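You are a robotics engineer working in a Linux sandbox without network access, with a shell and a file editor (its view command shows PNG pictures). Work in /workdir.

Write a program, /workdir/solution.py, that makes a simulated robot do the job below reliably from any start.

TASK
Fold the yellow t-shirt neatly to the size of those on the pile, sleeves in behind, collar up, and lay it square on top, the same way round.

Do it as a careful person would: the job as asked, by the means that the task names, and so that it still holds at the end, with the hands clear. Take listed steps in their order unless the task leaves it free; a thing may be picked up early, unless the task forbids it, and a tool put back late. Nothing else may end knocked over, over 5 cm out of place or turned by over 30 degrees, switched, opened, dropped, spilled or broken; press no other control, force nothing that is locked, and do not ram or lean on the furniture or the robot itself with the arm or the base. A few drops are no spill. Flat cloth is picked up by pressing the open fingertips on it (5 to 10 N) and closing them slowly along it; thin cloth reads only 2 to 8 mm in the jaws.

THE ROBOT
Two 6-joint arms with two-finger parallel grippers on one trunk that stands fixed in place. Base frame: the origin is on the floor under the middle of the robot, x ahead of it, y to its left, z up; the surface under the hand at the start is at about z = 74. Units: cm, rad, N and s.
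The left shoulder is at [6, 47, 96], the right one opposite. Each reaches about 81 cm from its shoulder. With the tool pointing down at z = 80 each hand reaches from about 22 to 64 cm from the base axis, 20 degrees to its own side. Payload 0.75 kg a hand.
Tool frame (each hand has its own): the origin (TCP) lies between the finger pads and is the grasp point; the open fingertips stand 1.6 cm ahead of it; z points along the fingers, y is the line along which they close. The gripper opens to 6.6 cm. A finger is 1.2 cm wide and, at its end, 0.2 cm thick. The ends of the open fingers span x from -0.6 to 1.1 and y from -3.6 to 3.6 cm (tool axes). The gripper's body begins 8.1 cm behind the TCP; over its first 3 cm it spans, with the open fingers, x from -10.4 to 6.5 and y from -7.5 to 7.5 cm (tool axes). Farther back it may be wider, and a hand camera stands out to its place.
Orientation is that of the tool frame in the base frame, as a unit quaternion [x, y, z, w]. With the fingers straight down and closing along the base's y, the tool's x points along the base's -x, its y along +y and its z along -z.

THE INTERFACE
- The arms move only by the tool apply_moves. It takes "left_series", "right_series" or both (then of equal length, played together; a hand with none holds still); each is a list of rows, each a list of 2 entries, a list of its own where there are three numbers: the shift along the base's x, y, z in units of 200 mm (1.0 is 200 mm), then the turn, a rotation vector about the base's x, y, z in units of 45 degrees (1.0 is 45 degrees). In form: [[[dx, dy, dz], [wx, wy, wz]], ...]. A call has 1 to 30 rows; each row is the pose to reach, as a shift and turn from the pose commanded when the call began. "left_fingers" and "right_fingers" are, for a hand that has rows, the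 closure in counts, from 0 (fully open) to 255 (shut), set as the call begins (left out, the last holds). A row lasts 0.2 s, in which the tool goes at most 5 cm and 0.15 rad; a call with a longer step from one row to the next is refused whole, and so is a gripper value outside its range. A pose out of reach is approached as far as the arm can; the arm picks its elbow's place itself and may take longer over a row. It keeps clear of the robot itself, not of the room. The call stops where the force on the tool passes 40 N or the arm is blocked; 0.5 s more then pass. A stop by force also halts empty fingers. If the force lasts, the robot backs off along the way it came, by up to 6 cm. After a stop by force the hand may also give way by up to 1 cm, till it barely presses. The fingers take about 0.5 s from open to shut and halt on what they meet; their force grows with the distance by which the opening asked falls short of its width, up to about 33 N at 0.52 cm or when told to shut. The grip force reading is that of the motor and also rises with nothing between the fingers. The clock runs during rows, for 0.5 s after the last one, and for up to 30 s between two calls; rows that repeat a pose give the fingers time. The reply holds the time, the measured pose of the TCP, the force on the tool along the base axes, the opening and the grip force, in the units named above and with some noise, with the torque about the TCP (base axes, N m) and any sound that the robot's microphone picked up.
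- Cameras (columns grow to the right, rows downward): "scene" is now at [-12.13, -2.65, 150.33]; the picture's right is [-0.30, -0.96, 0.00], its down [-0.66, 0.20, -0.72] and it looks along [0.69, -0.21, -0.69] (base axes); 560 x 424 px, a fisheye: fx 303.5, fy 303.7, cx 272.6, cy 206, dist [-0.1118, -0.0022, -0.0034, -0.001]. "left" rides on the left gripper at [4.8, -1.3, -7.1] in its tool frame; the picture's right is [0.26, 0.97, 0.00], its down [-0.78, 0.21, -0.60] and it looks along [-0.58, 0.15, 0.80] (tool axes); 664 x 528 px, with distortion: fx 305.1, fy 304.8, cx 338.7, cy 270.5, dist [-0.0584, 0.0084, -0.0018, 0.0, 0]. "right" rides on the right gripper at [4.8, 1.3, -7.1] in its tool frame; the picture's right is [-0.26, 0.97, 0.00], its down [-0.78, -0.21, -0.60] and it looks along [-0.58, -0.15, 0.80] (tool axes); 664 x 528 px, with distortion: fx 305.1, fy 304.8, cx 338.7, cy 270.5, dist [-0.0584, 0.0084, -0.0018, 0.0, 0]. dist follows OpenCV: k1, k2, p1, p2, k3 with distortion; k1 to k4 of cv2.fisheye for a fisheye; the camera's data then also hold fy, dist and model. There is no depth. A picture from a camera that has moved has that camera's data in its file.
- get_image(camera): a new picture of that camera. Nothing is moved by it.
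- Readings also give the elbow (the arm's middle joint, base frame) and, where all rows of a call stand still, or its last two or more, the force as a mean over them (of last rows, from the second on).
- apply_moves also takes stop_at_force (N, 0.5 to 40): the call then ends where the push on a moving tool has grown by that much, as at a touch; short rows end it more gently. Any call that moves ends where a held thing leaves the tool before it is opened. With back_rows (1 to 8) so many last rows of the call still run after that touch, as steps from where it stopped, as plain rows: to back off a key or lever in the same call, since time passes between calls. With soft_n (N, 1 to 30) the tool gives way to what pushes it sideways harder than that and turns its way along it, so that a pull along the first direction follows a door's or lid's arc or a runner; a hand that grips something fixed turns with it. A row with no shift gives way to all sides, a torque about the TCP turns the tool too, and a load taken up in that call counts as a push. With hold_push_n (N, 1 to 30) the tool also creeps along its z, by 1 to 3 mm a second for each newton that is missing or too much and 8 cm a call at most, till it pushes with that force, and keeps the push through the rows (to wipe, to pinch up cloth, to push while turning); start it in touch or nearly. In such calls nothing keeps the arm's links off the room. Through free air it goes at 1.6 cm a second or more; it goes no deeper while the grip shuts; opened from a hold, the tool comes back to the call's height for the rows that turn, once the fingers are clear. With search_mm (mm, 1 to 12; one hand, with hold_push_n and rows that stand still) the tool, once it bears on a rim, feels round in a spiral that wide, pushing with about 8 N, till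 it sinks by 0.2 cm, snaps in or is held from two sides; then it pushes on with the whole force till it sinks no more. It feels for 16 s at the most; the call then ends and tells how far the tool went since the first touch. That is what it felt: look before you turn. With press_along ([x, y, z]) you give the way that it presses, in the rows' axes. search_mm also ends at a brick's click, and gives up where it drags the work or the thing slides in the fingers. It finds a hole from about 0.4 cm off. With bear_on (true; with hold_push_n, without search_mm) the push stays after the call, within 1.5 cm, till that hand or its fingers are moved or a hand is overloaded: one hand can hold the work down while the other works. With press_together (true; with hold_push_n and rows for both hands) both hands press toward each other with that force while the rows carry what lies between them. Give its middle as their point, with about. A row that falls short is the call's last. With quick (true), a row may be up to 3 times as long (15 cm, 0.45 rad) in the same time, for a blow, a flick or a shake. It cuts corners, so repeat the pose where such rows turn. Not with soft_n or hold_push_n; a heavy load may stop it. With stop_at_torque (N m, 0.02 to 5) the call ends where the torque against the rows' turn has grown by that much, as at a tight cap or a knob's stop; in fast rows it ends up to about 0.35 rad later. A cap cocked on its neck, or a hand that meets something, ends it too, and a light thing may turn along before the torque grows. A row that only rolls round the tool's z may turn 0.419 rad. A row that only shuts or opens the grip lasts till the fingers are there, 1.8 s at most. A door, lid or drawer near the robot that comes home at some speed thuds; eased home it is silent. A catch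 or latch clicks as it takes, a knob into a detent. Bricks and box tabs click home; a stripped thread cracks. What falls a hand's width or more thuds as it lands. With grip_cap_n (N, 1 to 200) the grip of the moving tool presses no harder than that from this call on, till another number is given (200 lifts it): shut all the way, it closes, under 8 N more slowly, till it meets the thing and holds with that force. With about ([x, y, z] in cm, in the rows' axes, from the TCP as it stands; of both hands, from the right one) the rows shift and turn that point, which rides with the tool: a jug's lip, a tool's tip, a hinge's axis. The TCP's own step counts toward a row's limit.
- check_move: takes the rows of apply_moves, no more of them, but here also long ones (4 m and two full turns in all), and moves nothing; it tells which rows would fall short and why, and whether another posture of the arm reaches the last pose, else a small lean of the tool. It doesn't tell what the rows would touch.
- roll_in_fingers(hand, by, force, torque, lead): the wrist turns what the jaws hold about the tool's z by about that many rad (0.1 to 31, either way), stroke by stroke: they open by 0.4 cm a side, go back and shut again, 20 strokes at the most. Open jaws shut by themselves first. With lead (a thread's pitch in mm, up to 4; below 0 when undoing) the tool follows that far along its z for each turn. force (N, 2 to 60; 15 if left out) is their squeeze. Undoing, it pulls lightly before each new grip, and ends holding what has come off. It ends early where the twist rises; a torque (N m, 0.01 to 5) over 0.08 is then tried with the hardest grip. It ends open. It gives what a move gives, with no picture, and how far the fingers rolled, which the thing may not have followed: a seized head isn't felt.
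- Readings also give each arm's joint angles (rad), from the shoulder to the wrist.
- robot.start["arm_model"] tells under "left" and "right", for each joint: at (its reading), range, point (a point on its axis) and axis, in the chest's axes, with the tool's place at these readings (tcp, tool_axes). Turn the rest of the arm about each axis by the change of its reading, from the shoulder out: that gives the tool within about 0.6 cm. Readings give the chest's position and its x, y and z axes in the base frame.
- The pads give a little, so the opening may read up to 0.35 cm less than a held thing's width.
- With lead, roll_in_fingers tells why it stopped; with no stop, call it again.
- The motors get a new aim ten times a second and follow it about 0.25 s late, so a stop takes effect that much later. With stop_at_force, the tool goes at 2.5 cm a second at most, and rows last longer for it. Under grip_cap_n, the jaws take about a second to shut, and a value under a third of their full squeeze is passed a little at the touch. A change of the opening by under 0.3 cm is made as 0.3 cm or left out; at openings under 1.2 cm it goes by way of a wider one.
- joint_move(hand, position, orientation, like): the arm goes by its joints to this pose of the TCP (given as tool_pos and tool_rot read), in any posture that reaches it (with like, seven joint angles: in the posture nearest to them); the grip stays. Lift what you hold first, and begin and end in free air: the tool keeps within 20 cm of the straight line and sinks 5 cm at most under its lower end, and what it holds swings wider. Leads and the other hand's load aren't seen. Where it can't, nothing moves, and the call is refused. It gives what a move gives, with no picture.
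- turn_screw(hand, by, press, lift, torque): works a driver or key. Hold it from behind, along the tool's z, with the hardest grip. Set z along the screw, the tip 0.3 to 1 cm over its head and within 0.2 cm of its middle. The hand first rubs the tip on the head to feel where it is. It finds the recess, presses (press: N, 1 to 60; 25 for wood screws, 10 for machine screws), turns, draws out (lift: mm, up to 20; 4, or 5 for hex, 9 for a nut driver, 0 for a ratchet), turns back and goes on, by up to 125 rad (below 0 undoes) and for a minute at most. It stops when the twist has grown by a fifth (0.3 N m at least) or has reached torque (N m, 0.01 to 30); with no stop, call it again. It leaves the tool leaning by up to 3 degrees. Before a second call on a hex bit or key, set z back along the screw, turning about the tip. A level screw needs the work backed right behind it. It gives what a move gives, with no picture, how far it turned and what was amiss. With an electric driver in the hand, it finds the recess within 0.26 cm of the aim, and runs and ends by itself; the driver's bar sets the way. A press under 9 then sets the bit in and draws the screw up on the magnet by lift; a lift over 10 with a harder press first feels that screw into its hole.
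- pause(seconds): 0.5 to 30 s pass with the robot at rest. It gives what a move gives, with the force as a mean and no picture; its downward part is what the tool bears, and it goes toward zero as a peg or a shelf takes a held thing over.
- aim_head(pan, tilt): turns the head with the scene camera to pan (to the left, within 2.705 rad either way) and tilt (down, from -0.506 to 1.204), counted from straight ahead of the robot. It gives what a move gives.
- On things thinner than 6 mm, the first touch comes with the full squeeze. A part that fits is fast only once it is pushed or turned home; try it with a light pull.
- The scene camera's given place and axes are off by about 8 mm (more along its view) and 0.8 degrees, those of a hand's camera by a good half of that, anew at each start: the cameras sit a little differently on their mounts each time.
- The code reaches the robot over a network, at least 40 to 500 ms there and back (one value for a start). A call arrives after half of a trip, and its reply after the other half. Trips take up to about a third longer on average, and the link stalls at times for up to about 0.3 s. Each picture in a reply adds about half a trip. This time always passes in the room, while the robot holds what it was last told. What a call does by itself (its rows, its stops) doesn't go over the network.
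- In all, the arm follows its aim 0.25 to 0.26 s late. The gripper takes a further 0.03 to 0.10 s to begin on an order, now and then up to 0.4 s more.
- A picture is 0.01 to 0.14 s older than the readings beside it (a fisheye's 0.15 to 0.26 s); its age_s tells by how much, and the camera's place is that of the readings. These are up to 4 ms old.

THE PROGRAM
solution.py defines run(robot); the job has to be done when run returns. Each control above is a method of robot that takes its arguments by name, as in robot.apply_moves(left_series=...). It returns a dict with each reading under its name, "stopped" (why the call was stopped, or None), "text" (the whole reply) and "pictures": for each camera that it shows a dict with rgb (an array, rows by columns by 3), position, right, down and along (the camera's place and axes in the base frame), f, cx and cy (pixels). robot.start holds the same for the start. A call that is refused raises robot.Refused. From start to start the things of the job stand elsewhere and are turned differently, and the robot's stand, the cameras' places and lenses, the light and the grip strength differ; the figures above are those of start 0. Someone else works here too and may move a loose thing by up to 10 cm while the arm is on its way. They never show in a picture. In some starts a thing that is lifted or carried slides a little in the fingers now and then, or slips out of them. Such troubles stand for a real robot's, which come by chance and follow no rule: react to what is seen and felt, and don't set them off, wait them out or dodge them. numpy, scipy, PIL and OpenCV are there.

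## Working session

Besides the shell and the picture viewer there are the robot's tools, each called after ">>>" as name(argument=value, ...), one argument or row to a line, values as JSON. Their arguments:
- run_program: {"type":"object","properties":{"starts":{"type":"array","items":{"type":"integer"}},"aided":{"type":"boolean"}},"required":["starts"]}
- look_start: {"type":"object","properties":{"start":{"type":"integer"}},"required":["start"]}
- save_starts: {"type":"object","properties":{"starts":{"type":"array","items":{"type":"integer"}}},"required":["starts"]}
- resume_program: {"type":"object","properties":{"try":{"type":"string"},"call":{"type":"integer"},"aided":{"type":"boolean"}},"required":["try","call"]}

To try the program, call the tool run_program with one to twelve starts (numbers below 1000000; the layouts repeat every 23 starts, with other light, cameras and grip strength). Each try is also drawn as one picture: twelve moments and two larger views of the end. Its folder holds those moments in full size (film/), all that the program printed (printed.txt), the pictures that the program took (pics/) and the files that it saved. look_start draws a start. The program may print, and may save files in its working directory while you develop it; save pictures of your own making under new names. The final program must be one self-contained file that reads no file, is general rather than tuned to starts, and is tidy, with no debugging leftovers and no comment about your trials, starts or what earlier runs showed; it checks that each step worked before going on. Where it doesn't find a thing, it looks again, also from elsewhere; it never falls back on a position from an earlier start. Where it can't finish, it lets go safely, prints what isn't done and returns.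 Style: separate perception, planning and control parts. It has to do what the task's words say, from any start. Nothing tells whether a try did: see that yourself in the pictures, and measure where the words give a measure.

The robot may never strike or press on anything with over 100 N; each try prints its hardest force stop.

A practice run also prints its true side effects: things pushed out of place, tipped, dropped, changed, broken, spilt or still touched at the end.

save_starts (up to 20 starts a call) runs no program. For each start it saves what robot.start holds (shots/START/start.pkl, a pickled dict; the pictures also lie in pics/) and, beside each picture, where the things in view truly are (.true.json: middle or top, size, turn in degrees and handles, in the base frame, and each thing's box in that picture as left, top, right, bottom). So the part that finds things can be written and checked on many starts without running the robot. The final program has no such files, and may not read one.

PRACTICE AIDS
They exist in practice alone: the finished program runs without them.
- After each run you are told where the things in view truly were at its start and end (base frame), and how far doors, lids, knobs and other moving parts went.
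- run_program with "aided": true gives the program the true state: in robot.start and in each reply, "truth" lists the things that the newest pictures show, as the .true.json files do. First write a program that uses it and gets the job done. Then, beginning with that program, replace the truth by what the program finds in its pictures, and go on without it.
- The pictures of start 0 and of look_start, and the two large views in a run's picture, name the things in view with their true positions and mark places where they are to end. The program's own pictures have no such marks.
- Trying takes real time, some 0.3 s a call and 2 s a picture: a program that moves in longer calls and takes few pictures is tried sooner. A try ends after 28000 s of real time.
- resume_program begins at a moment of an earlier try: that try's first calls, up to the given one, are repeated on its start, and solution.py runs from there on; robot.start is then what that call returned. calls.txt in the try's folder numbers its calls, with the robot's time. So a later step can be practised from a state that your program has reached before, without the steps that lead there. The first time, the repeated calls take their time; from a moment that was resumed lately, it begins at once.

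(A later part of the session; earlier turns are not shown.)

View /workdir/m.png

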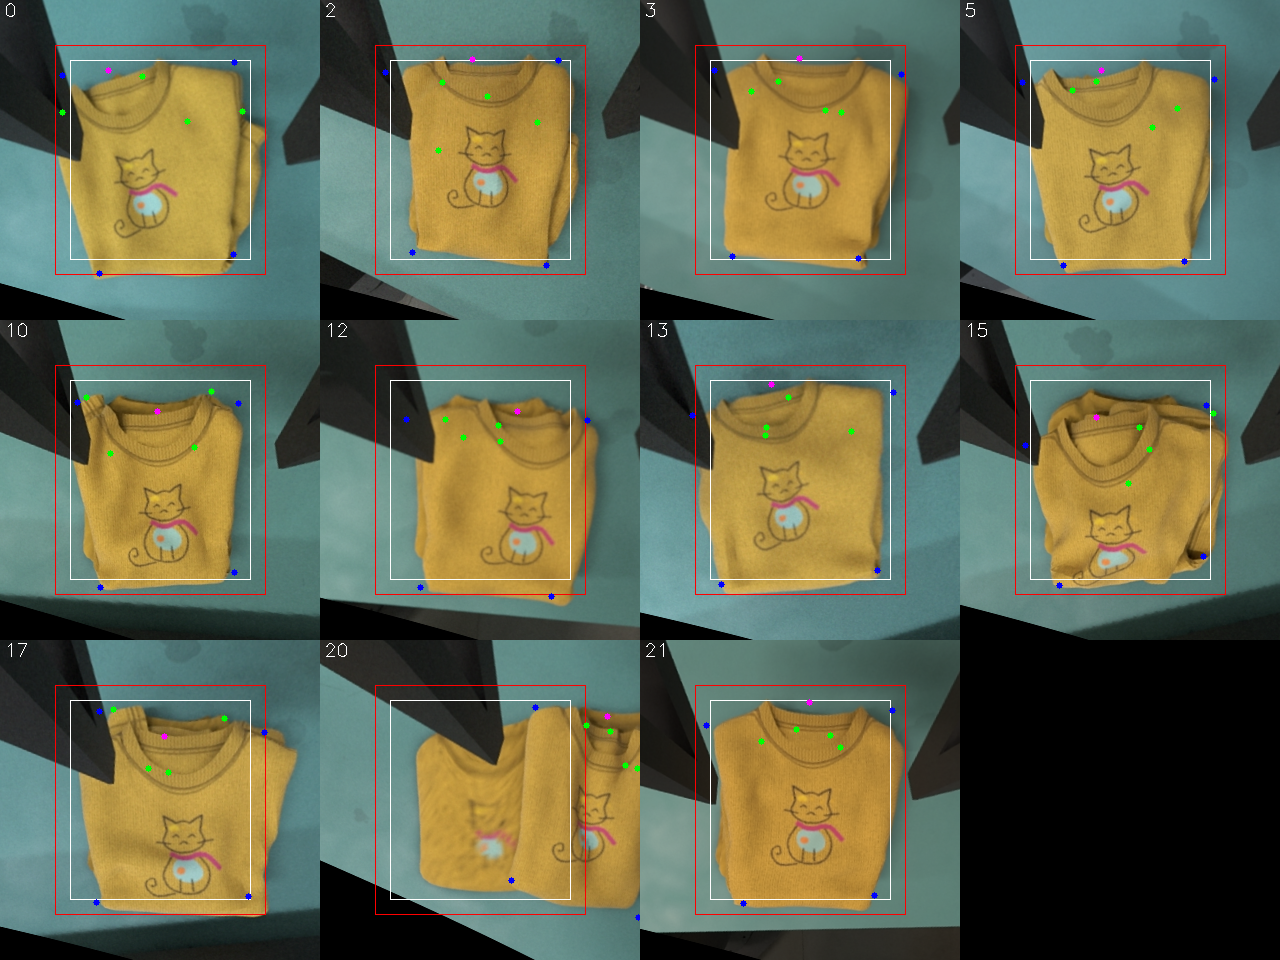

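```bash
cd /workdir; wc -l src/*; cat src/a_head.py src/b_see.py
```

```text
   98 src/a_head.py
  246 src/b_see.py
  239 src/c_plan.py
  278 src/d_control.py
  133 src/e_job.py
  994 total
"""Folds a t-shirt that lies on its front and lays it on a pile of folded ones.

The shirt is turned face up by its hem. Each side is then pinched up along its
crease, so that side and sleeve hang free and are laid under; with the first
side the shirt is also swung round to the pile's way. The strip is picked up
across its middle, which folds it in half, and laid on the pile. As that takes
both hands, the pile is slid into their reach first and back to its place last.

Lengths are in cm and angles in degrees, in the base frame.
"""
import itertools

import cv2
import numpy as np
from scipy import ndimage, optimize
from scipy.spatial.transform import Rotation as Rot

HANDS = ('left', 'right')
SIDE = {'left': 1, 'right': -1}
TABLE = 74.15
TIP = 1.6
OPEN = 6.6
DOWN = Rot.from_quat([0, 1, 0, 0])


class Trouble(Exception):
    """A step did not work."""


def unit(deg):
    return np.array([np.cos(np.radians(deg)), np.sin(np.radians(deg))])


def bearing(v):
    return np.degrees(np.arctan2(v[1], v[0]))


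def wrap(deg):
    return (deg + 180) % 360 - 180


def xyz(xy, z):
    return np.array([xy[0], xy[1], z], float)


class Frame:
    """Axes in the table's plane: u runs towards the collar, v to the left of it."""

    def __init__(self, origin, heading):
        self.origin, self.heading = np.array(origin, float), float(heading)
        self.u = unit(heading)
        self.v = np.array([-self.u[1], self.u[0]])

    def at(self, u, v=0.0):
        return self.origin + np.multiply.outer(u, self.u) + np.multiply.outer(v, self.v)

    def local(self, points):
        return (np.asarray(points) - self.origin) @ np.array([self.u, self.v]).T

    def moved(self, u=0.0, v=0.0, turn=0.0):
        return Frame(self.at(u, v), self.heading + turn)

    def offset(self, other):
        """The u, v and turn that lead to the other frame."""
        return np.r_[self.local(other.origin), wrap(other.heading - self.heading)]


class Pose:
    """The point between the fingertips. The fingers close along unit(yaw + 90) and point down, tilted towards lean."""

    def __init__(self, p, yaw, lean=(0, 0)):
        self.p, self.yaw, self.lean = np.array(p, float), float(yaw), np.array(lean, float)
        tilt = np.hypot(*self.lean) + 1e-9
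        self.along = xyz(np.sin(np.radians(tilt)) * self.lean / tilt, -np.cos(np.radians(tilt)))
        self.tcp = self.p - TIP * self.along

    @staticmethod
    def lean_towards(way):
        return np.degrees(np.arctan2(np.hypot(way[0], way[1]), -way[2])) * unit(bearing(way))

    @classmethod
    def of_tool(cls, tcp, rotation):
        along = rotation.apply([0, 0, 1])
        unturned = cls(tcp + TIP * along, 0, cls.lean_towards(along))
        return cls(unturned.p, -np.degrees((unturned.rotation.inv() * rotation).as_rotvec()[2]), unturned.lean)

    @property
    def rotation(self):
        return Rot.from_rotvec(np.radians([self.lean[1], -self.lean[0], 0])) * Rot.from_rotvec([0, 0, np.radians(self.yaw)]) * DOWN

    def moved(self, xy=(0, 0), z=0.0):
        return Pose(self.p + xyz(xy, z), self.yaw, self.lean)

    def at(self, z):
        return Pose(xyz(self.p, z), self.yaw, self.lean)

    def toward(self, other, share):
        return Pose(*(a + (b - a) * share for a, b in ((self.p, other.p), (self.yaw, other.yaw), (self.lean, other.lean))))


# ---------------------------------------------------------------- perception

# Half of the shirt's outline as (u, v), from the hem to the nape; u = 0 joins the collar's tips.
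PATTERN = np.array([(-39.2, 0), (-39.2, 15), (-16.6, 15), (-17.4, 19), (-9.1, 23.8), (-2.7, 11.6), (0, 4.8), (-0.9, 2.8), (-1.2, 0)])
LENGTH, HALF_WIDTH = -PATTERN[0, 0], PATTERN[1, 1]
FACE_UP_LENGTH = LENGTH - 0.7
# On the shirt's front: the white part of the print, and half of the dark seam below the collar's band.
PRINT = np.array([-13.8, -0.3])
NECKLINE = np.array([(-6.2, 0), (-5.9, 1.4), (-5.1, 2.9), (-3.8, 4.2), (-2.2, 5.2)])
# Half of a folded shirt's outline, about its middle.
FOLDED = np.array([(-10.4, 0), (-10.1, 4.5), (-9, 7.6), (-7, 8.4), (7, 8.7), (8.9, 4.6), (8.6, 0)])
PILE_HEIGHT = 4.0
# The creases' distance from the middle line (the hem's half is narrower, to lie hidden), and the half fold's from the collar.
CREASE_AT_COLLAR, CREASE_AT_HEM, HALF_FOLD = 8.3, 6.6, 19.5
CELL = 0.25
GRID_X, GRID_Y = np.arange(14, 80, CELL), np.arange(-68, 50, CELL)


def outline_of(half, spacing=0.5):
    """Evenly spaced points round a symmetric shape."""
    corners = np.vstack([half, half[::-1] * [1, -1]])
    return np.vstack([np.linspace(a, b, int(np.linalg.norm(b - a) / spacing), endpoint=False) for a, b in zip(corners, corners[1:])])


def least_squares(misfit, start, step, **options):
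    """Fit with wide central differences, which ride over the grain of a picture."""
    def slopes(x):
        return np.array([(misfit(x + d) - misfit(x - d)) / (2 * step) for d in step * np.eye(len(x))]).T
    return optimize.least_squares(misfit, start, jac=slopes, ftol=1e-4, xtol=1e-4, **options)


class Camera:
    """The head's fisheye, with a correction of its place (cm) and turn (a rotation vector), both in its own axes."""

    def __init__(self, picture, correction=np.zeros(6)):
        axes = np.array([picture[k] for k in ('right', 'down', 'along')])
        self.picture = picture
        self.place = np.array(picture['position']) + correction[:3] @ axes
        self.axes = Rot.from_rotvec(correction[3:] @ axes).apply(axes)

    def pixel(self, points):
        p, k = self.picture, self.picture['dist']
        x, y, z = np.moveaxis((points - self.place) @ self.axes.T, -1, 0)
        r = np.hypot(x, y) + 1e-9
        t = np.arctan2(r, z)
        t = t * (1 + k[0] * t ** 2 + k[1] * t ** 4 + k[2] * t ** 6 + k[3] * t ** 8)
        return np.stack([p['f'] * x / r * t + p['cx'], p['fy'] * y / r * t + p['cy']], -1)

    def colours(self, pixels):
        pixels = pixels.astype(np.float32)
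        return cv2.remap(self.picture['rgb'].astype(np.float32), pixels[..., 0], pixels[..., 1], cv2.INTER_LINEAR)


def find_fingertip(camera, pose):
    """The pixel at which the dark, shut fingers end, or None."""
    tip, root = camera.pixel(np.array([pose.p, pose.p - 3 * pose.along]))
    axes = Frame(tip, bearing(tip - root))
    u, v = np.meshgrid(np.arange(-22, 20, 0.25), np.arange(-22, 22, 0.25), indexing='ij')
    light = cv2.GaussianBlur(camera.colours(axes.at(u, v)).max(-1), (0, 0), 2)
    black, ground = np.percentile(light, 2), np.percentile(light[u > 8], 20)
    labels, count = ndimage.label(light < (black + ground) / 2)
    if not count or black > 0.6 * ground:
        return None
    finger = labels == 1 + np.bincount(labels[labels > 0] - 1).argmax()
    end = u[finger].max()
    return axes.at(end, v[finger & (u > end - 3)].mean()) if end < u.max() else None


def fit_calibration(sightings, upright):
    """The camera's correction and each arm's joint offsets, from where the fingertips were seen.

    A sighting is (hand, picture, the tip's place as read, its shift for each joint, pixel). With the hand
    upright the offsets hardly move the tip; upright gives each hand's shift for each joint there.
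    """
    spread = np.r_[0.4, 0.7, 0.95, np.radians([0.45, 0.45, 0.45]), np.radians([2, 1.2, 1.2, 4, 1.5, 1] * 2)]

    def unpack(x):
        x = x * spread
        return x[:6], {'left': x[6:12], 'right': x[12:]}

    def misses(x):
        correction, offsets = unpack(x)
        return np.array([Camera(picture, correction).pixel(tip + shifts @ offsets[hand]) - pixel for hand, picture, tip, shifts, pixel in sightings])

    def misfit(x):
        return np.r_[misses(x).ravel() / 0.6, np.ravel([upright[h] @ offsets for h, offsets in unpack(x)[1].items()]) / 0.3, x]

    x = least_squares(misfit, np.zeros(18), 0.05, loss='soft_l1', f_scale=2).x
    if np.median(np.linalg.norm(misses(x), axis=1)) > 2:
        raise Trouble('the camera does not show the fingertips where they should be')
    return unpack(x)


class TopView:
    """What a picture shows in the plane at height z: yellow cloth, and where the robot hides the view."""

    def __init__(self, camera, z=TABLE + 0.4):
        self.camera, self.z = camera, z
        self.xy = np.stack(np.meshgrid(GRID_X, GRID_Y, indexing='ij'), -1)
        pixels = camera.pixel(np.dstack([self.xy, np.full(self.xy.shape[:2], z)]))
        self.rgb = cv2.GaussianBlur(camera.colours(pixels), (0, 0), 0.8)
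        warmth, light = self.rgb[..., 0] - self.rgb[..., 2], self.rgb.sum(-1) + 1
        yellow, table = warmth > 0.2 * light + 10, warmth < -0.06 * light
        if yellow.sum() * CELL ** 2 < 50 or not table.any():
            raise Trouble('no yellow cloth is in view')
        self.yellow = warmth > (np.median(warmth[yellow]) + np.median(warmth[table])) / 2
        cloth = ndimage.binary_fill_holes(ndimage.binary_opening(self.yellow, iterations=2))
        dark = ~cloth & (light < 0.55 * np.median(light[table])) & (warmth > -0.07 * light)
        self.hidden = ndimage.binary_dilation(ndimage.binary_opening(dark, iterations=2), iterations=4)
        self.cloth = cloth
        inside, outside = (cv2.distanceTransform(np.uint8(mask), cv2.DIST_L2, cv2.DIST_MASK_PRECISE) for mask in (cloth, ~cloth))
        self.depth = cv2.GaussianBlur(np.where(cloth, inside - 0.5, 0.5 - outside) * CELL, (0, 0), 1)

    def sample(self, field, points):
        cells = np.moveaxis((points - [GRID_X[0], GRID_Y[0]]) / CELL, -1, 0)
        return ndimage.map_coordinates(field, cells, output=float, order=1, mode='nearest')

    def new_cloth(self, earlier):
        """The area (cm2) of cloth that lies where the earlier view showed bare table."""
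        return np.sum(self.cloth & (earlier.depth < -1) & ~earlier.hidden) * CELL ** 2

    def print_near(self, about):
        """The middle of the print's white part."""
        near = (np.linalg.norm(self.xy - about, axis=-1) < 11) & (self.depth > 1.5)
        paleness = cv2.GaussianBlur(self.rgb[..., 2] / (self.rgb[..., 0] + 1), (0, 0), 1.5)
        if not near.any() or paleness[near].max() < 1.4 * np.median(paleness[near]):
            raise Trouble('the shirt does not lie face up')
        return self.xy[near & (paleness > (np.median(paleness[near]) + paleness[near].max()) / 2)].mean(0)

    def fit(self, frame, outline):
        """The frame moved so that the outline lies on the cloth's edge, and the share of it that does."""
        for reach in (2.0, 0.5):
            seen = outline[self.sample(self.hidden, frame.at(*outline.T)) < 0.5]
            if len(seen) < 0.3 * len(outline):
                return frame, 0.0

            def misfit(x):
                return np.r_[self.sample(self.depth, frame.moved(*x).at(*seen.T)), 0.05 * x]

            frame = frame.moved(*least_squares(misfit, np.zeros(3), 0.1, loss='cauchy', f_scale=reach).x)
        return frame, np.mean(np.abs(self.sample(self.depth, frame.at(*seen.T))) < 0.8)

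    def edge(self, starts, direction, reach=30.0):
        """Median distance from the starts to the cloth's edge that way; nan if the edge is hidden."""
        steps = np.arange(0, reach, 0.1)
        lines = starts[:, None] + steps[:, None] * direction
        first = (self.sample(self.depth, lines) < 0).argmax(1)
        valid = (first > 0) & (self.sample(self.hidden, lines[np.arange(len(lines)), first]) < 0.5)
        return float(np.median(steps[first[valid]])) if valid.any() else np.nan

    def search(self, polygon, headings, near=None):
        """The frame in which the polygon covers most cloth and least bare table, with little cloth just round it."""
        votes = np.where(self.cloth, 1, np.where(self.hidden, 0, -1))[::4, ::4].astype(np.float32)
        middle = (polygon.max(0) + polygon.min(0)) / 2
        size, best = int(np.linalg.norm(polygon - middle, axis=1).max()) + 3, (-np.inf, None)
        for heading in headings:
            stamp = np.zeros((2 * size + 1, 2 * size + 1), np.float32)
            cv2.fillPoly(stamp, [np.int32(np.round(Frame((size, size), heading).at(*(polygon - middle).T)[:, ::-1]))], 1)
            stamp = 2 * stamp - cv2.dilate(stamp, np.ones((5, 5)))
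            score = cv2.filter2D(votes, -1, stamp, borderType=cv2.BORDER_CONSTANT) / np.abs(stamp).sum()
            if near is not None:
                score[np.linalg.norm(self.xy[::4, ::4] - near, axis=-1) > 14] = -1
            i, j = np.unravel_index(score.argmax(), score.shape)
            if score[i, j] > best[0]:
                best = (score[i, j], Frame(self.xy[4 * i, 4 * j], heading).moved(*-middle))
        return best[1]


def find_shirt(view, headings, creases=(), length=LENGTH):
    """Frame of a shirt of this length whose sides (1 left, -1 right) are folded under at these creases."""
    outline = outline_of(PATTERN)
    shape = np.maximum(outline, [-length, -np.inf])
    for side in creases:
        shape[:, 1] = side * np.minimum(side * shape[:, 1], np.interp(shape[:, 0], [-LENGTH, 0], [CREASE_AT_HEM + 0.3, CREASE_AT_COLLAR + 0.3]))
    sleeves = (np.abs(shape[:, 1]) > 11) & (shape[:, 0] > -19)
    frame, share = view.fit(view.search(shape, headings), shape[~sleeves] if length < LENGTH and not creases else shape)
    if share < 0.4:
        raise Trouble('the shirt does not lie as it should')
    return frame


def find_collar(view, shirt):
    """The frame of a face-up shirt, made true at the collar by the print, the neckline and the nape."""
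    spot = view.print_near(shirt.at(*PRINT))
    seam, nape = np.vstack([NECKLINE[:0:-1] * [1, -1], NECKLINE]), outline_of(PATTERN)
    chest = seam + 1.1 * (seam - [0.5, 0]) / np.linalg.norm(seam - [0.5, 0], axis=1)[:, None]
    nape = nape[nape[:, 0] > -1.3]
    frames = [Frame(spot, shirt.heading + swing).moved(more - PRINT[0] - 3, -PRINT[1], turn).moved(3)
              for swing in np.arange(-33, 34, 1.0) for more in np.arange(-2.4, 1.3, 0.3) for turn in (-7, 0, 7)]
    points = np.array([frame.at(*np.vstack([seam, chest, nape]).T) for frame in frames])
    light = view.sample(view.rgb[..., 0], points[:, :2 * len(seam)]) + 1
    contrast = np.clip(1 - light[:, :len(seam)] / light[:, len(seam):], -0.1, 0.13).mean(1)
    miss = np.minimum(np.abs(view.sample(view.depth, points[:, 2 * len(seam):])), 1.2).mean(1)
    best = np.argmax(contrast - 0.08 * miss)
    if contrast[best] < 0.04:
        raise Trouble('the collar does not show')
    return frames[best]


def edge_near(view, starts, direction, expected, leeway=4.0):
    """How far the cloth reaches from the starts that way; what is expected if its edge is hidden or astray."""
    distance = view.edge(starts, direction)
    return distance if abs(distance - expected) < leeway else expected


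def find_hem_corner(view, shirt, side, inside, length):
    """The shirt's axes at a corner of the hem, true at this distance inside the side's edge."""
    v = edge_near(view, shirt.at(np.linspace(4, 9, 6) - length), side * shirt.v, HALF_WIDTH, 3)
    u = edge_near(view, shirt.at(12 - length, side * (v - inside) + np.linspace(-1.2, 1.2, 5)), -shirt.u, 12, 8)
    return shirt.moved(12 - length - u, side * v)


def find_strip(view, headings):
    """Frame of the shirt with both sides folded under, midway between the edges of its upper half, and its width at the half fold."""
    strip = find_shirt(view, headings, (1, -1), FACE_UP_LENGTH)
    strip = strip.moved(strip.local(view.print_near(strip.at(*PRINT)))[0] - PRINT[0])
    middles = []
    for u in (-7, -HALF_FOLD):
        left, right = (edge_near(view, strip.at(u + np.linspace(-2.5, 2.5, 7)), side * strip.v, CREASE_AT_COLLAR) for side in (1, -1))
        middles.append(strip.at(u, (left - right) / 2))
    strip = Frame(middles[0], bearing(middles[0] - middles[1]))
    return strip.moved(edge_near(view, strip.at(0, np.linspace(-2.5, 2.5, 7)), strip.u, 6, 2.5) - PATTERN[-1, 0]), left + right


def find_pile(view, outline, near=None):
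    """Frame of the pile. Without a last known one, its collar is at the end away from the print."""
    if near is not None:
        frame, share = view.fit(view.search(outline, near.heading + np.arange(-18, 19, 6), near.origin), outline)
    else:
        frame = view.search(outline, range(0, 180, 6))
        marks = (np.abs(frame.local(view.xy)).max(-1) < 7) & view.cloth
        paleness = view.rgb[..., 2][marks] / view.rgb[..., 0][marks]
        way = bearing(frame.origin - view.xy[marks][paleness > np.percentile(paleness, 98)].mean(0))
        frame, share = view.fit(frame.moved(turn=90 * np.round(wrap(way - frame.heading) / 90)), outline)
    if share < 0.5:
        raise Trouble('the pile is not in view')
    return frame


def outline_about(view, frame):
    """The outline of the cloth round the frame's origin, in that frame."""
    ways = np.array([unit(angle) for angle in range(0, 360, 3)])
    outline = ways * [[view.edge(frame.origin[None], frame.at(*way) - frame.origin)] for way in ways]
    return outline[~np.isnan(outline[:, 0])]
```

```bash
cd /workdir; cat src/c_plan.py
```

```text
# ---------------------------------------------------------------- planning

HEM_BITE = 3.3
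MOUNT_EDGE, MOUNT_TOP = 17.4, 83.3      # the plate that carries the arms


def tour_for_calibration():
    """Pairs of poses that show the shut fingers' ends, from nearly upright to nearly level."""
    stops = (((40, 20, 98), (0, -30)), ((35, 25, 83), (-30, -5)), ((52, 25, 83), (-10, -15)), ((40, 12, 85), (0, -65)))
    return [{h: Pose(np.multiply(p, (1, s, 1)), -90 * s, np.multiply(lean, (1, s))) for h, s in SIDE.items()} for p, lean in stops]


def parked(yaws):
    return {h: Pose([38, SIDE[h] * 40, 102], yaws[h]) for h in HANDS}


def mount_clearance(pose):
    """How far the gripper's body keeps from the arms' plate."""
    back, side = unit(pose.yaw), unit(pose.yaw + 90)
    corners = pose.p - 9.7 * pose.along + np.array([xyz(a * back + b * side, 0) for a, b in ((2, 7.5), (2, -7.5), (-3, 7.5), (-3, -7.5), (-6.5, 0))])
    corners[:, 2] += (corners[:, :2] - pose.p[:2] + 9.7 * pose.along[:2]) @ pose.along[:2]
    return np.maximum(corners[:, 0] - MOUNT_EDGE, corners[:, 2] - MOUNT_TOP - 1).min()


def fits_by_mount(arm, pose):
    return mount_clearance(pose) > 0.2 and mount_clearance(arm.as_read(pose)) > 0.4


def grip_pose(arm, xy, yaw, lean=0.0, z=TABLE):
    """The pose in reach that is nearest to this yaw and lean, and to having both fingertips level."""
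    changes = sorted(itertools.product(range(-15, 16, 5), range(-70, 71, 2), range(-16, 17, 2)), key=lambda c: 1.5 * abs(c[0]) + abs(c[1]) + 2.5 * abs(c[2]))
    for turn, more, tilt in changes:
        pose = Pose(xyz(xy, z), yaw + turn, Frame((0, 0), yaw + turn).at(lean + more, tilt))
        if abs(lean + more) <= 50 and arm.stretch(pose) <= arm.EASY_STRETCH and fits_by_mount(arm, pose):
            return pose
    raise Trouble(f'the {arm.name} hand cannot reach the cloth')


class Fold:
    """A pinch with both hands, and the way along which they then carry the cloth.

    grips: where to pinch. further: each hand's shift for another try. outward: the way to slide off at the end.
    heading: which way the collar points afterwards. way(grips): pairs of poses and the length of a row.
    """
    opening, force = 5.2, 8.5
    thickness = 0.29        # read in the jaws when all layers are caught


class DrawOut(Fold):
    """Draws a hem that lies too near the arms' plate out to where it can be pinched."""
    opening, thickness, HEM_AT = 4.5, 0.17, 24.6

    def __init__(self, arms, shirt, hem):
        self.grips = {h: grip_pose(arms[h], shirt.at(11 - LENGTH, SIDE[h] * 11.5), shirt.heading - SIDE[h] * 90) for h in HANDS}
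        self.further, self.outward, self.heading = {h: shirt.u for h in HANDS}, 0.3 * shirt.u, shirt.heading
        self.pull = {h: max(0.0, self.HEM_AT - hem[h][0] - 1) * shirt.u for h in HANDS}

    def way(self, grips):
        return [({h: grips[h].moved(share * self.pull[h], 1.2) for h in HANDS}, 1.5) for share in (0.2, 1)]


class TurnOver(Fold):
    """Lifts the shirt by its hem and lays it down on its back, collar to the near left."""
    opening, force, thickness = 3.0, 6, 0.17
    BITE, ASIDE = 1.4, 13
    FIRST, LAST = Frame((25.7, 26.5), -41), Frame((54.5, -1.5), -45)

    def __init__(self, arms, shirt, hem, pile):
        self.hem = Frame((hem['left'] + hem['right']) / 2, shirt.heading).moved(self.BITE)
        self.grips = {h: grip_pose(arms[h], hem[h] + self.BITE * shirt.u, shirt.heading - SIDE[h] * 90) for h in HANDS}
        clear = np.array([0, max(0.0, pile.at(*outline_of(FOLDED).T)[:, 1].max() + 13 - self.LAST.origin[1])])
        self.first, self.last = (Frame(frame.origin + clear, frame.heading) for frame in (self.FIRST, self.LAST))
        self.further, self.outward, self.heading = {h: 0.4 * shirt.u for h in HANDS}, self.last.u, self.last.heading + 180

    def way(self, grips):
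        hem, first, last, drop = self.hem, self.first, self.last, LENGTH - 1.5 - self.BITE

        def hands(frame, z, lean=0):
            return {h: Pose(xyz(frame.at(0, SIDE[h] * (self.ASIDE + 0.2)), TABLE + z), frame.heading - SIDE[h] * 90, lean * frame.u) for h in HANDS}

        def laying(short):
            share = short / np.linalg.norm(last.origin - first.origin)
            return Frame(last.origin + (first.origin - last.origin) * share, last.heading + (first.heading - last.heading) * share)

        return [(hands(hem.moved(3), 4), 2.5), (hands(hem.moved(8), 20, 10), 3.5),
                (hands(first.moved(4), drop + 3, 15), 3.5), (hands(first, drop + 3, 15), 2),
                (hands(first.moved(2), drop - 0.5, 10), 2), (hands(laying(drop / 2 + 2), drop / 2), 2.5),
                (hands(laying(5.5), 3.5), 2.5), (hands(last, 1.8), 2)]


def crease_points(collar, hem, side):
    """Where the left hand (by the collar) and the right one (by the hem's corner) pinch the crease of a side."""
    return {'left': collar.at(-4.7, side * CREASE_AT_COLLAR), 'right': hem.at(HEM_BITE, side * (CREASE_AT_HEM - HALF_WIDTH))}


class FirstSide(Fold):
    """Hangs the shirt from its left crease, swings it round and lays it down, collar away, on its side and sleeve."""
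    TAUT = 0.4

    def __init__(self, arms, collar, hem):
        points = crease_points(collar, hem, 1)
        along = bearing(points['left'] - points['right']) % 360
        self.grips = {'left': grip_pose(arms['left'], points['left'], along - 180, 8), 'right': grip_pose(arms['right'], points['right'], along)}
        self.further, self.outward, self.heading = {'left': -0.6 * unit(along), 'right': 1.3 * unit(along)}, unit(107), 15

    def way(self, grips):
        line = grips['left'].p[:2] - grips['right'].p[:2]
        crease, span = Frame(grips['left'].p[:2], bearing(line) % 360), np.linalg.norm(line) + self.TAUT
        drop = CREASE_AT_COLLAR + PATTERN[:, 1].max() + 0.2

        def hands(collar_end, heading, z, left_lean=(0, 0), right_lean=(0, 0)):
            axes = Frame(collar_end, heading)
            return {'left': Pose(xyz(axes.origin, TABLE + z), heading - 180, axes.at(*left_lean) - axes.origin),
                    'right': Pose(xyz(axes.at(-span), TABLE + z), heading, axes.at(*right_lean) - axes.origin)}

        return [({h: grips[h].moved(-0.5 * crease.v, 3) for h in HANDS}, 2.2), (hands(crease.at(0, -7), crease.heading, 17, (-10, 0)), 3),
                (hands((36, 19.5), 125, drop, (-8, 0)), 3), (hands((44, 12), 90, drop), 3), (hands((53, 0), 45, drop, right_lean=(5, 0)), 3),
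                (hands((57, -7), 21, drop - 1, right_lean=(8, 0)), 2), (hands((57, -4.5), 20, drop - 4.5, right_lean=(8, 0)), 2),
                (hands((57, 7), 19, 15.5, right_lean=(5, 0)), 2.2), (hands((57, 19.5), 18, 3, right_lean=(3, 12)), 2.2),
                (hands((56.5, 23.5), 17, 1.2, right_lean=(3, 20)), 1.6)]


class SecondSide(Fold):
    """Lifts the right crease across the shirt, which draws the side and sleeve in, and lays it back over them."""
    LIFT = {'left': 13.5, 'right': 9}

    def __init__(self, arms, collar, hem):
        points = crease_points(collar, hem, -1)
        self.grips = {'left': grip_pose(arms['left'], points['left'], collar.heading),
                      'right': grip_pose(arms['right'], points['right'], collar.heading + 180, -6)}
        self.further, self.outward, self.heading = {'left': -0.6 * collar.u, 'right': 1.3 * collar.u}, -collar.v, collar.heading

    def way(self, grips):
        inward, lift = -self.outward, self.LIFT
        return [({h: grips[h].moved(z=2) for h in HANDS}, 2.2),
                ({h: grips[h].moved((lift[h] + 0.3) * inward, lift[h] + 0.5) for h in HANDS}, 2.2),
                ({h: grips[h].moved((lift[h] / 2 - 0.7) * inward, lift[h] / 2) for h in HANDS}, 1.8),
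                ({h: grips[h].moved(0.3 * inward, 0.8) for h in HANDS}, 1.8)]


class OntoPile(Fold):
    """Hangs the strip in half and lays it on the pile from the collar's end."""
    opening, thickness = 5.5, 0.45
    ASIDE, LEAN = 5.0, 35
    LAST = FOLDED[0, 0] + 2.7       # the hands' last and first place along the pile
    FIRST = LAST + HALF_FOLD - 0.5

    def __init__(self, arms, strip, width, pile):
        self.middle, self.pile, aside = strip.moved(-HALF_FOLD), pile, np.clip(width / 2 - 2.5, 4, self.ASIDE)
        self.grips = {h: grip_pose(arms[h], self.middle.at(0, SIDE[h] * aside), strip.heading - SIDE[h] * 90, self.LEAN, TABLE + 0.3) for h in HANDS}
        self.further, self.outward, self.heading = {h: -0.2 * SIDE[h] * strip.v for h in HANDS}, -pile.u, pile.heading

    def way(self, grips):
        aside = {h: self.middle.local(grips[h].p[:2])[1] + 0.1 * SIDE[h] for h in HANDS}
        first, free = self.pile.moved(self.FIRST), PILE_HEIGHT + HALF_FOLD + 1.4

        def hands(frame, z):
            return {h: Pose(xyz(frame.at(0, aside[h]), grips[h].p[2] + z), frame.heading - SIDE[h] * 90, -SIDE[h] * self.LEAN * frame.v) for h in HANDS}

        return [(hands(self.middle, 2.5), 2), (hands(self.middle, free - PILE_HEIGHT), 2.5), (hands(first.moved(0, 14), free), 2.5),
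                (hands(first, free), 2), (hands(first.moved(-1), free - 4), 1.5),
                (hands(first.moved(-9.5), PILE_HEIGHT + 9), 1.8), (hands(self.pile.moved(self.LAST), PILE_HEIGHT + 1.8), 1.8)]

    @classmethod
    def misplacement(cls, arms, pile):
        """How far a pile lies beyond the left hand's reach, too near the arms' plate or the strip, or turned too far."""
        return np.array([np.linalg.norm(pile.at(cls.FIRST, cls.ASIDE) - arms['left'].shoulder[:2]) - 75.5,
                         MOUNT_EDGE + 4.9 - pile.at(cls.LAST - 2.5, np.array([-cls.ASIDE, cls.ASIDE]))[:, 0].min(),
                         pile.at(*outline_of(FOLDED).T)[:, 1].max() + 5.5, (abs(pile.heading - 5) - 25) / 4])


def squaring(pile, side):
    """A stroke of the open fingers against a side of the top shirt, by the shoulder, as far as the pile's own edge."""
    return [Pose(xyz(pile.at(5.2, side * v), TABLE + PILE_HEIGHT - 0.7), pile.heading - side * 90) for v in (13.5, 9.3)]


class Push:
    """A slide of the pile by two fingertips at the foot of one side: its way, in degrees from the collar's, and the arc."""
    EFFORT = {90: 0.4, -90: 0.4, 0: 0.8, 180: 1.2}
    LEAN, HEIGHT, GYRATION, RUN_UP = 8, TABLE + 0.7, 10.0, 2.0
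    MOST = np.array([40, 7, 2.0])

    def __init__(self, pile, way, side, length, drift, bend):
        self.pile, self.way, self.length, self.drift, self.bend = pile, way, length, drift, bend
        self.depth, self.twist = side
        self.aside = -(np.radians(bend) * self.GYRATION ** 2 + 9 * np.sin(np.radians(drift))) / np.cos(np.radians(drift))

    def pile_after(self, travel):
        turn = self.bend * travel
        return Frame(self.pile.origin + travel * unit(self.pile.heading + self.way + self.drift + turn / 2), self.pile.heading + turn)

    def hand(self, travel, lean=LEAN):
        """The hand's pose when the pile has gone this far; below zero it has not met the pile yet."""
        ahead = self.pile_after(max(travel, 0)).moved(turn=self.way)
        return Pose(xyz(ahead.at(min(travel, 0) - self.depth, np.clip(self.aside, -4.5, 4.5)), self.HEIGHT), ahead.heading + self.twist, lean * ahead.u)

    def strain(self, arm, lean=LEAN):
        """By how much the push asks more than the fingers, the arm or the room give."""
        excess = [abs(self.aside) - 7]
        for pose in (self.hand(-self.RUN_UP, lean), self.hand(self.length, lean)):
            excess += [(arm.stretch(pose) - arm.LONGEST_STRETCH) / 11, 1.5 - mount_clearance(pose), (abs(arm.roll(pose)) - 155) / 5]
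        return np.maximum(excess, 0)

    def stroke(self, arm, travel):
        """The hand's poses, leaning as far as they may, which keeps the fingers off the upper shirts."""
        lean = min(range(26, -11, -4), key=lambda lean: self.strain(arm, lean).sum())
        return [self.hand(part, lean) for part in (-self.RUN_UP, *np.linspace(0, travel, 2 + int(travel / 5)))]


def plan_push(arm, pile, misplacement, sides):
    """The first of the one or two pushes that most easily bring the pile's misplacement well under zero."""
    def pushes(x, ways):
        chain = []
        for way, arc in zip(ways, np.reshape(x, (-1, 3)) * Push.MOST):
            chain.append(Push(chain[-1].pile_after(chain[-1].length) if chain else pile, way, sides[way], *arc))
        return chain

    def shortfall(chain):
        return np.maximum(misplacement(chain[-1].pile_after(chain[-1].length)) + 1.2, 0)

    def misfit(x, ways):
        chain = pushes(x, ways)
        return np.r_[shortfall(chain), 0.35 * x, 2 * np.concatenate([push.strain(arm) for push in chain])]

    best = (np.inf, None)
    for count in (1, 2):
        straight = [np.ravel([(length, 0, 0) for length in lengths]) for lengths in itertools.product(np.linspace(0.03, 0.9, 9), repeat=count)]
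        for ways in itertools.permutations(Push.EFFORT, count):
            effort = sum(Push.EFFORT[way] for way in ways)
            if effort >= best[0]:
                continue
            start = min(straight, key=lambda x: np.linalg.norm(shortfall(pushes(x, ways))))
            fit = optimize.least_squares(misfit, start, args=(ways,), bounds=([0, -1, -1] * count, 1), x_scale=[0.1, 1, 1] * count, ftol=0.01, max_nfev=15)
            first = pushes(fit.x, ways)[0]
            if fit.cost + effort < best[0] and first.length > 0.5 and first.strain(arm).max() < 0.5:
                best = (fit.cost + effort, first)
    return best[1]
```

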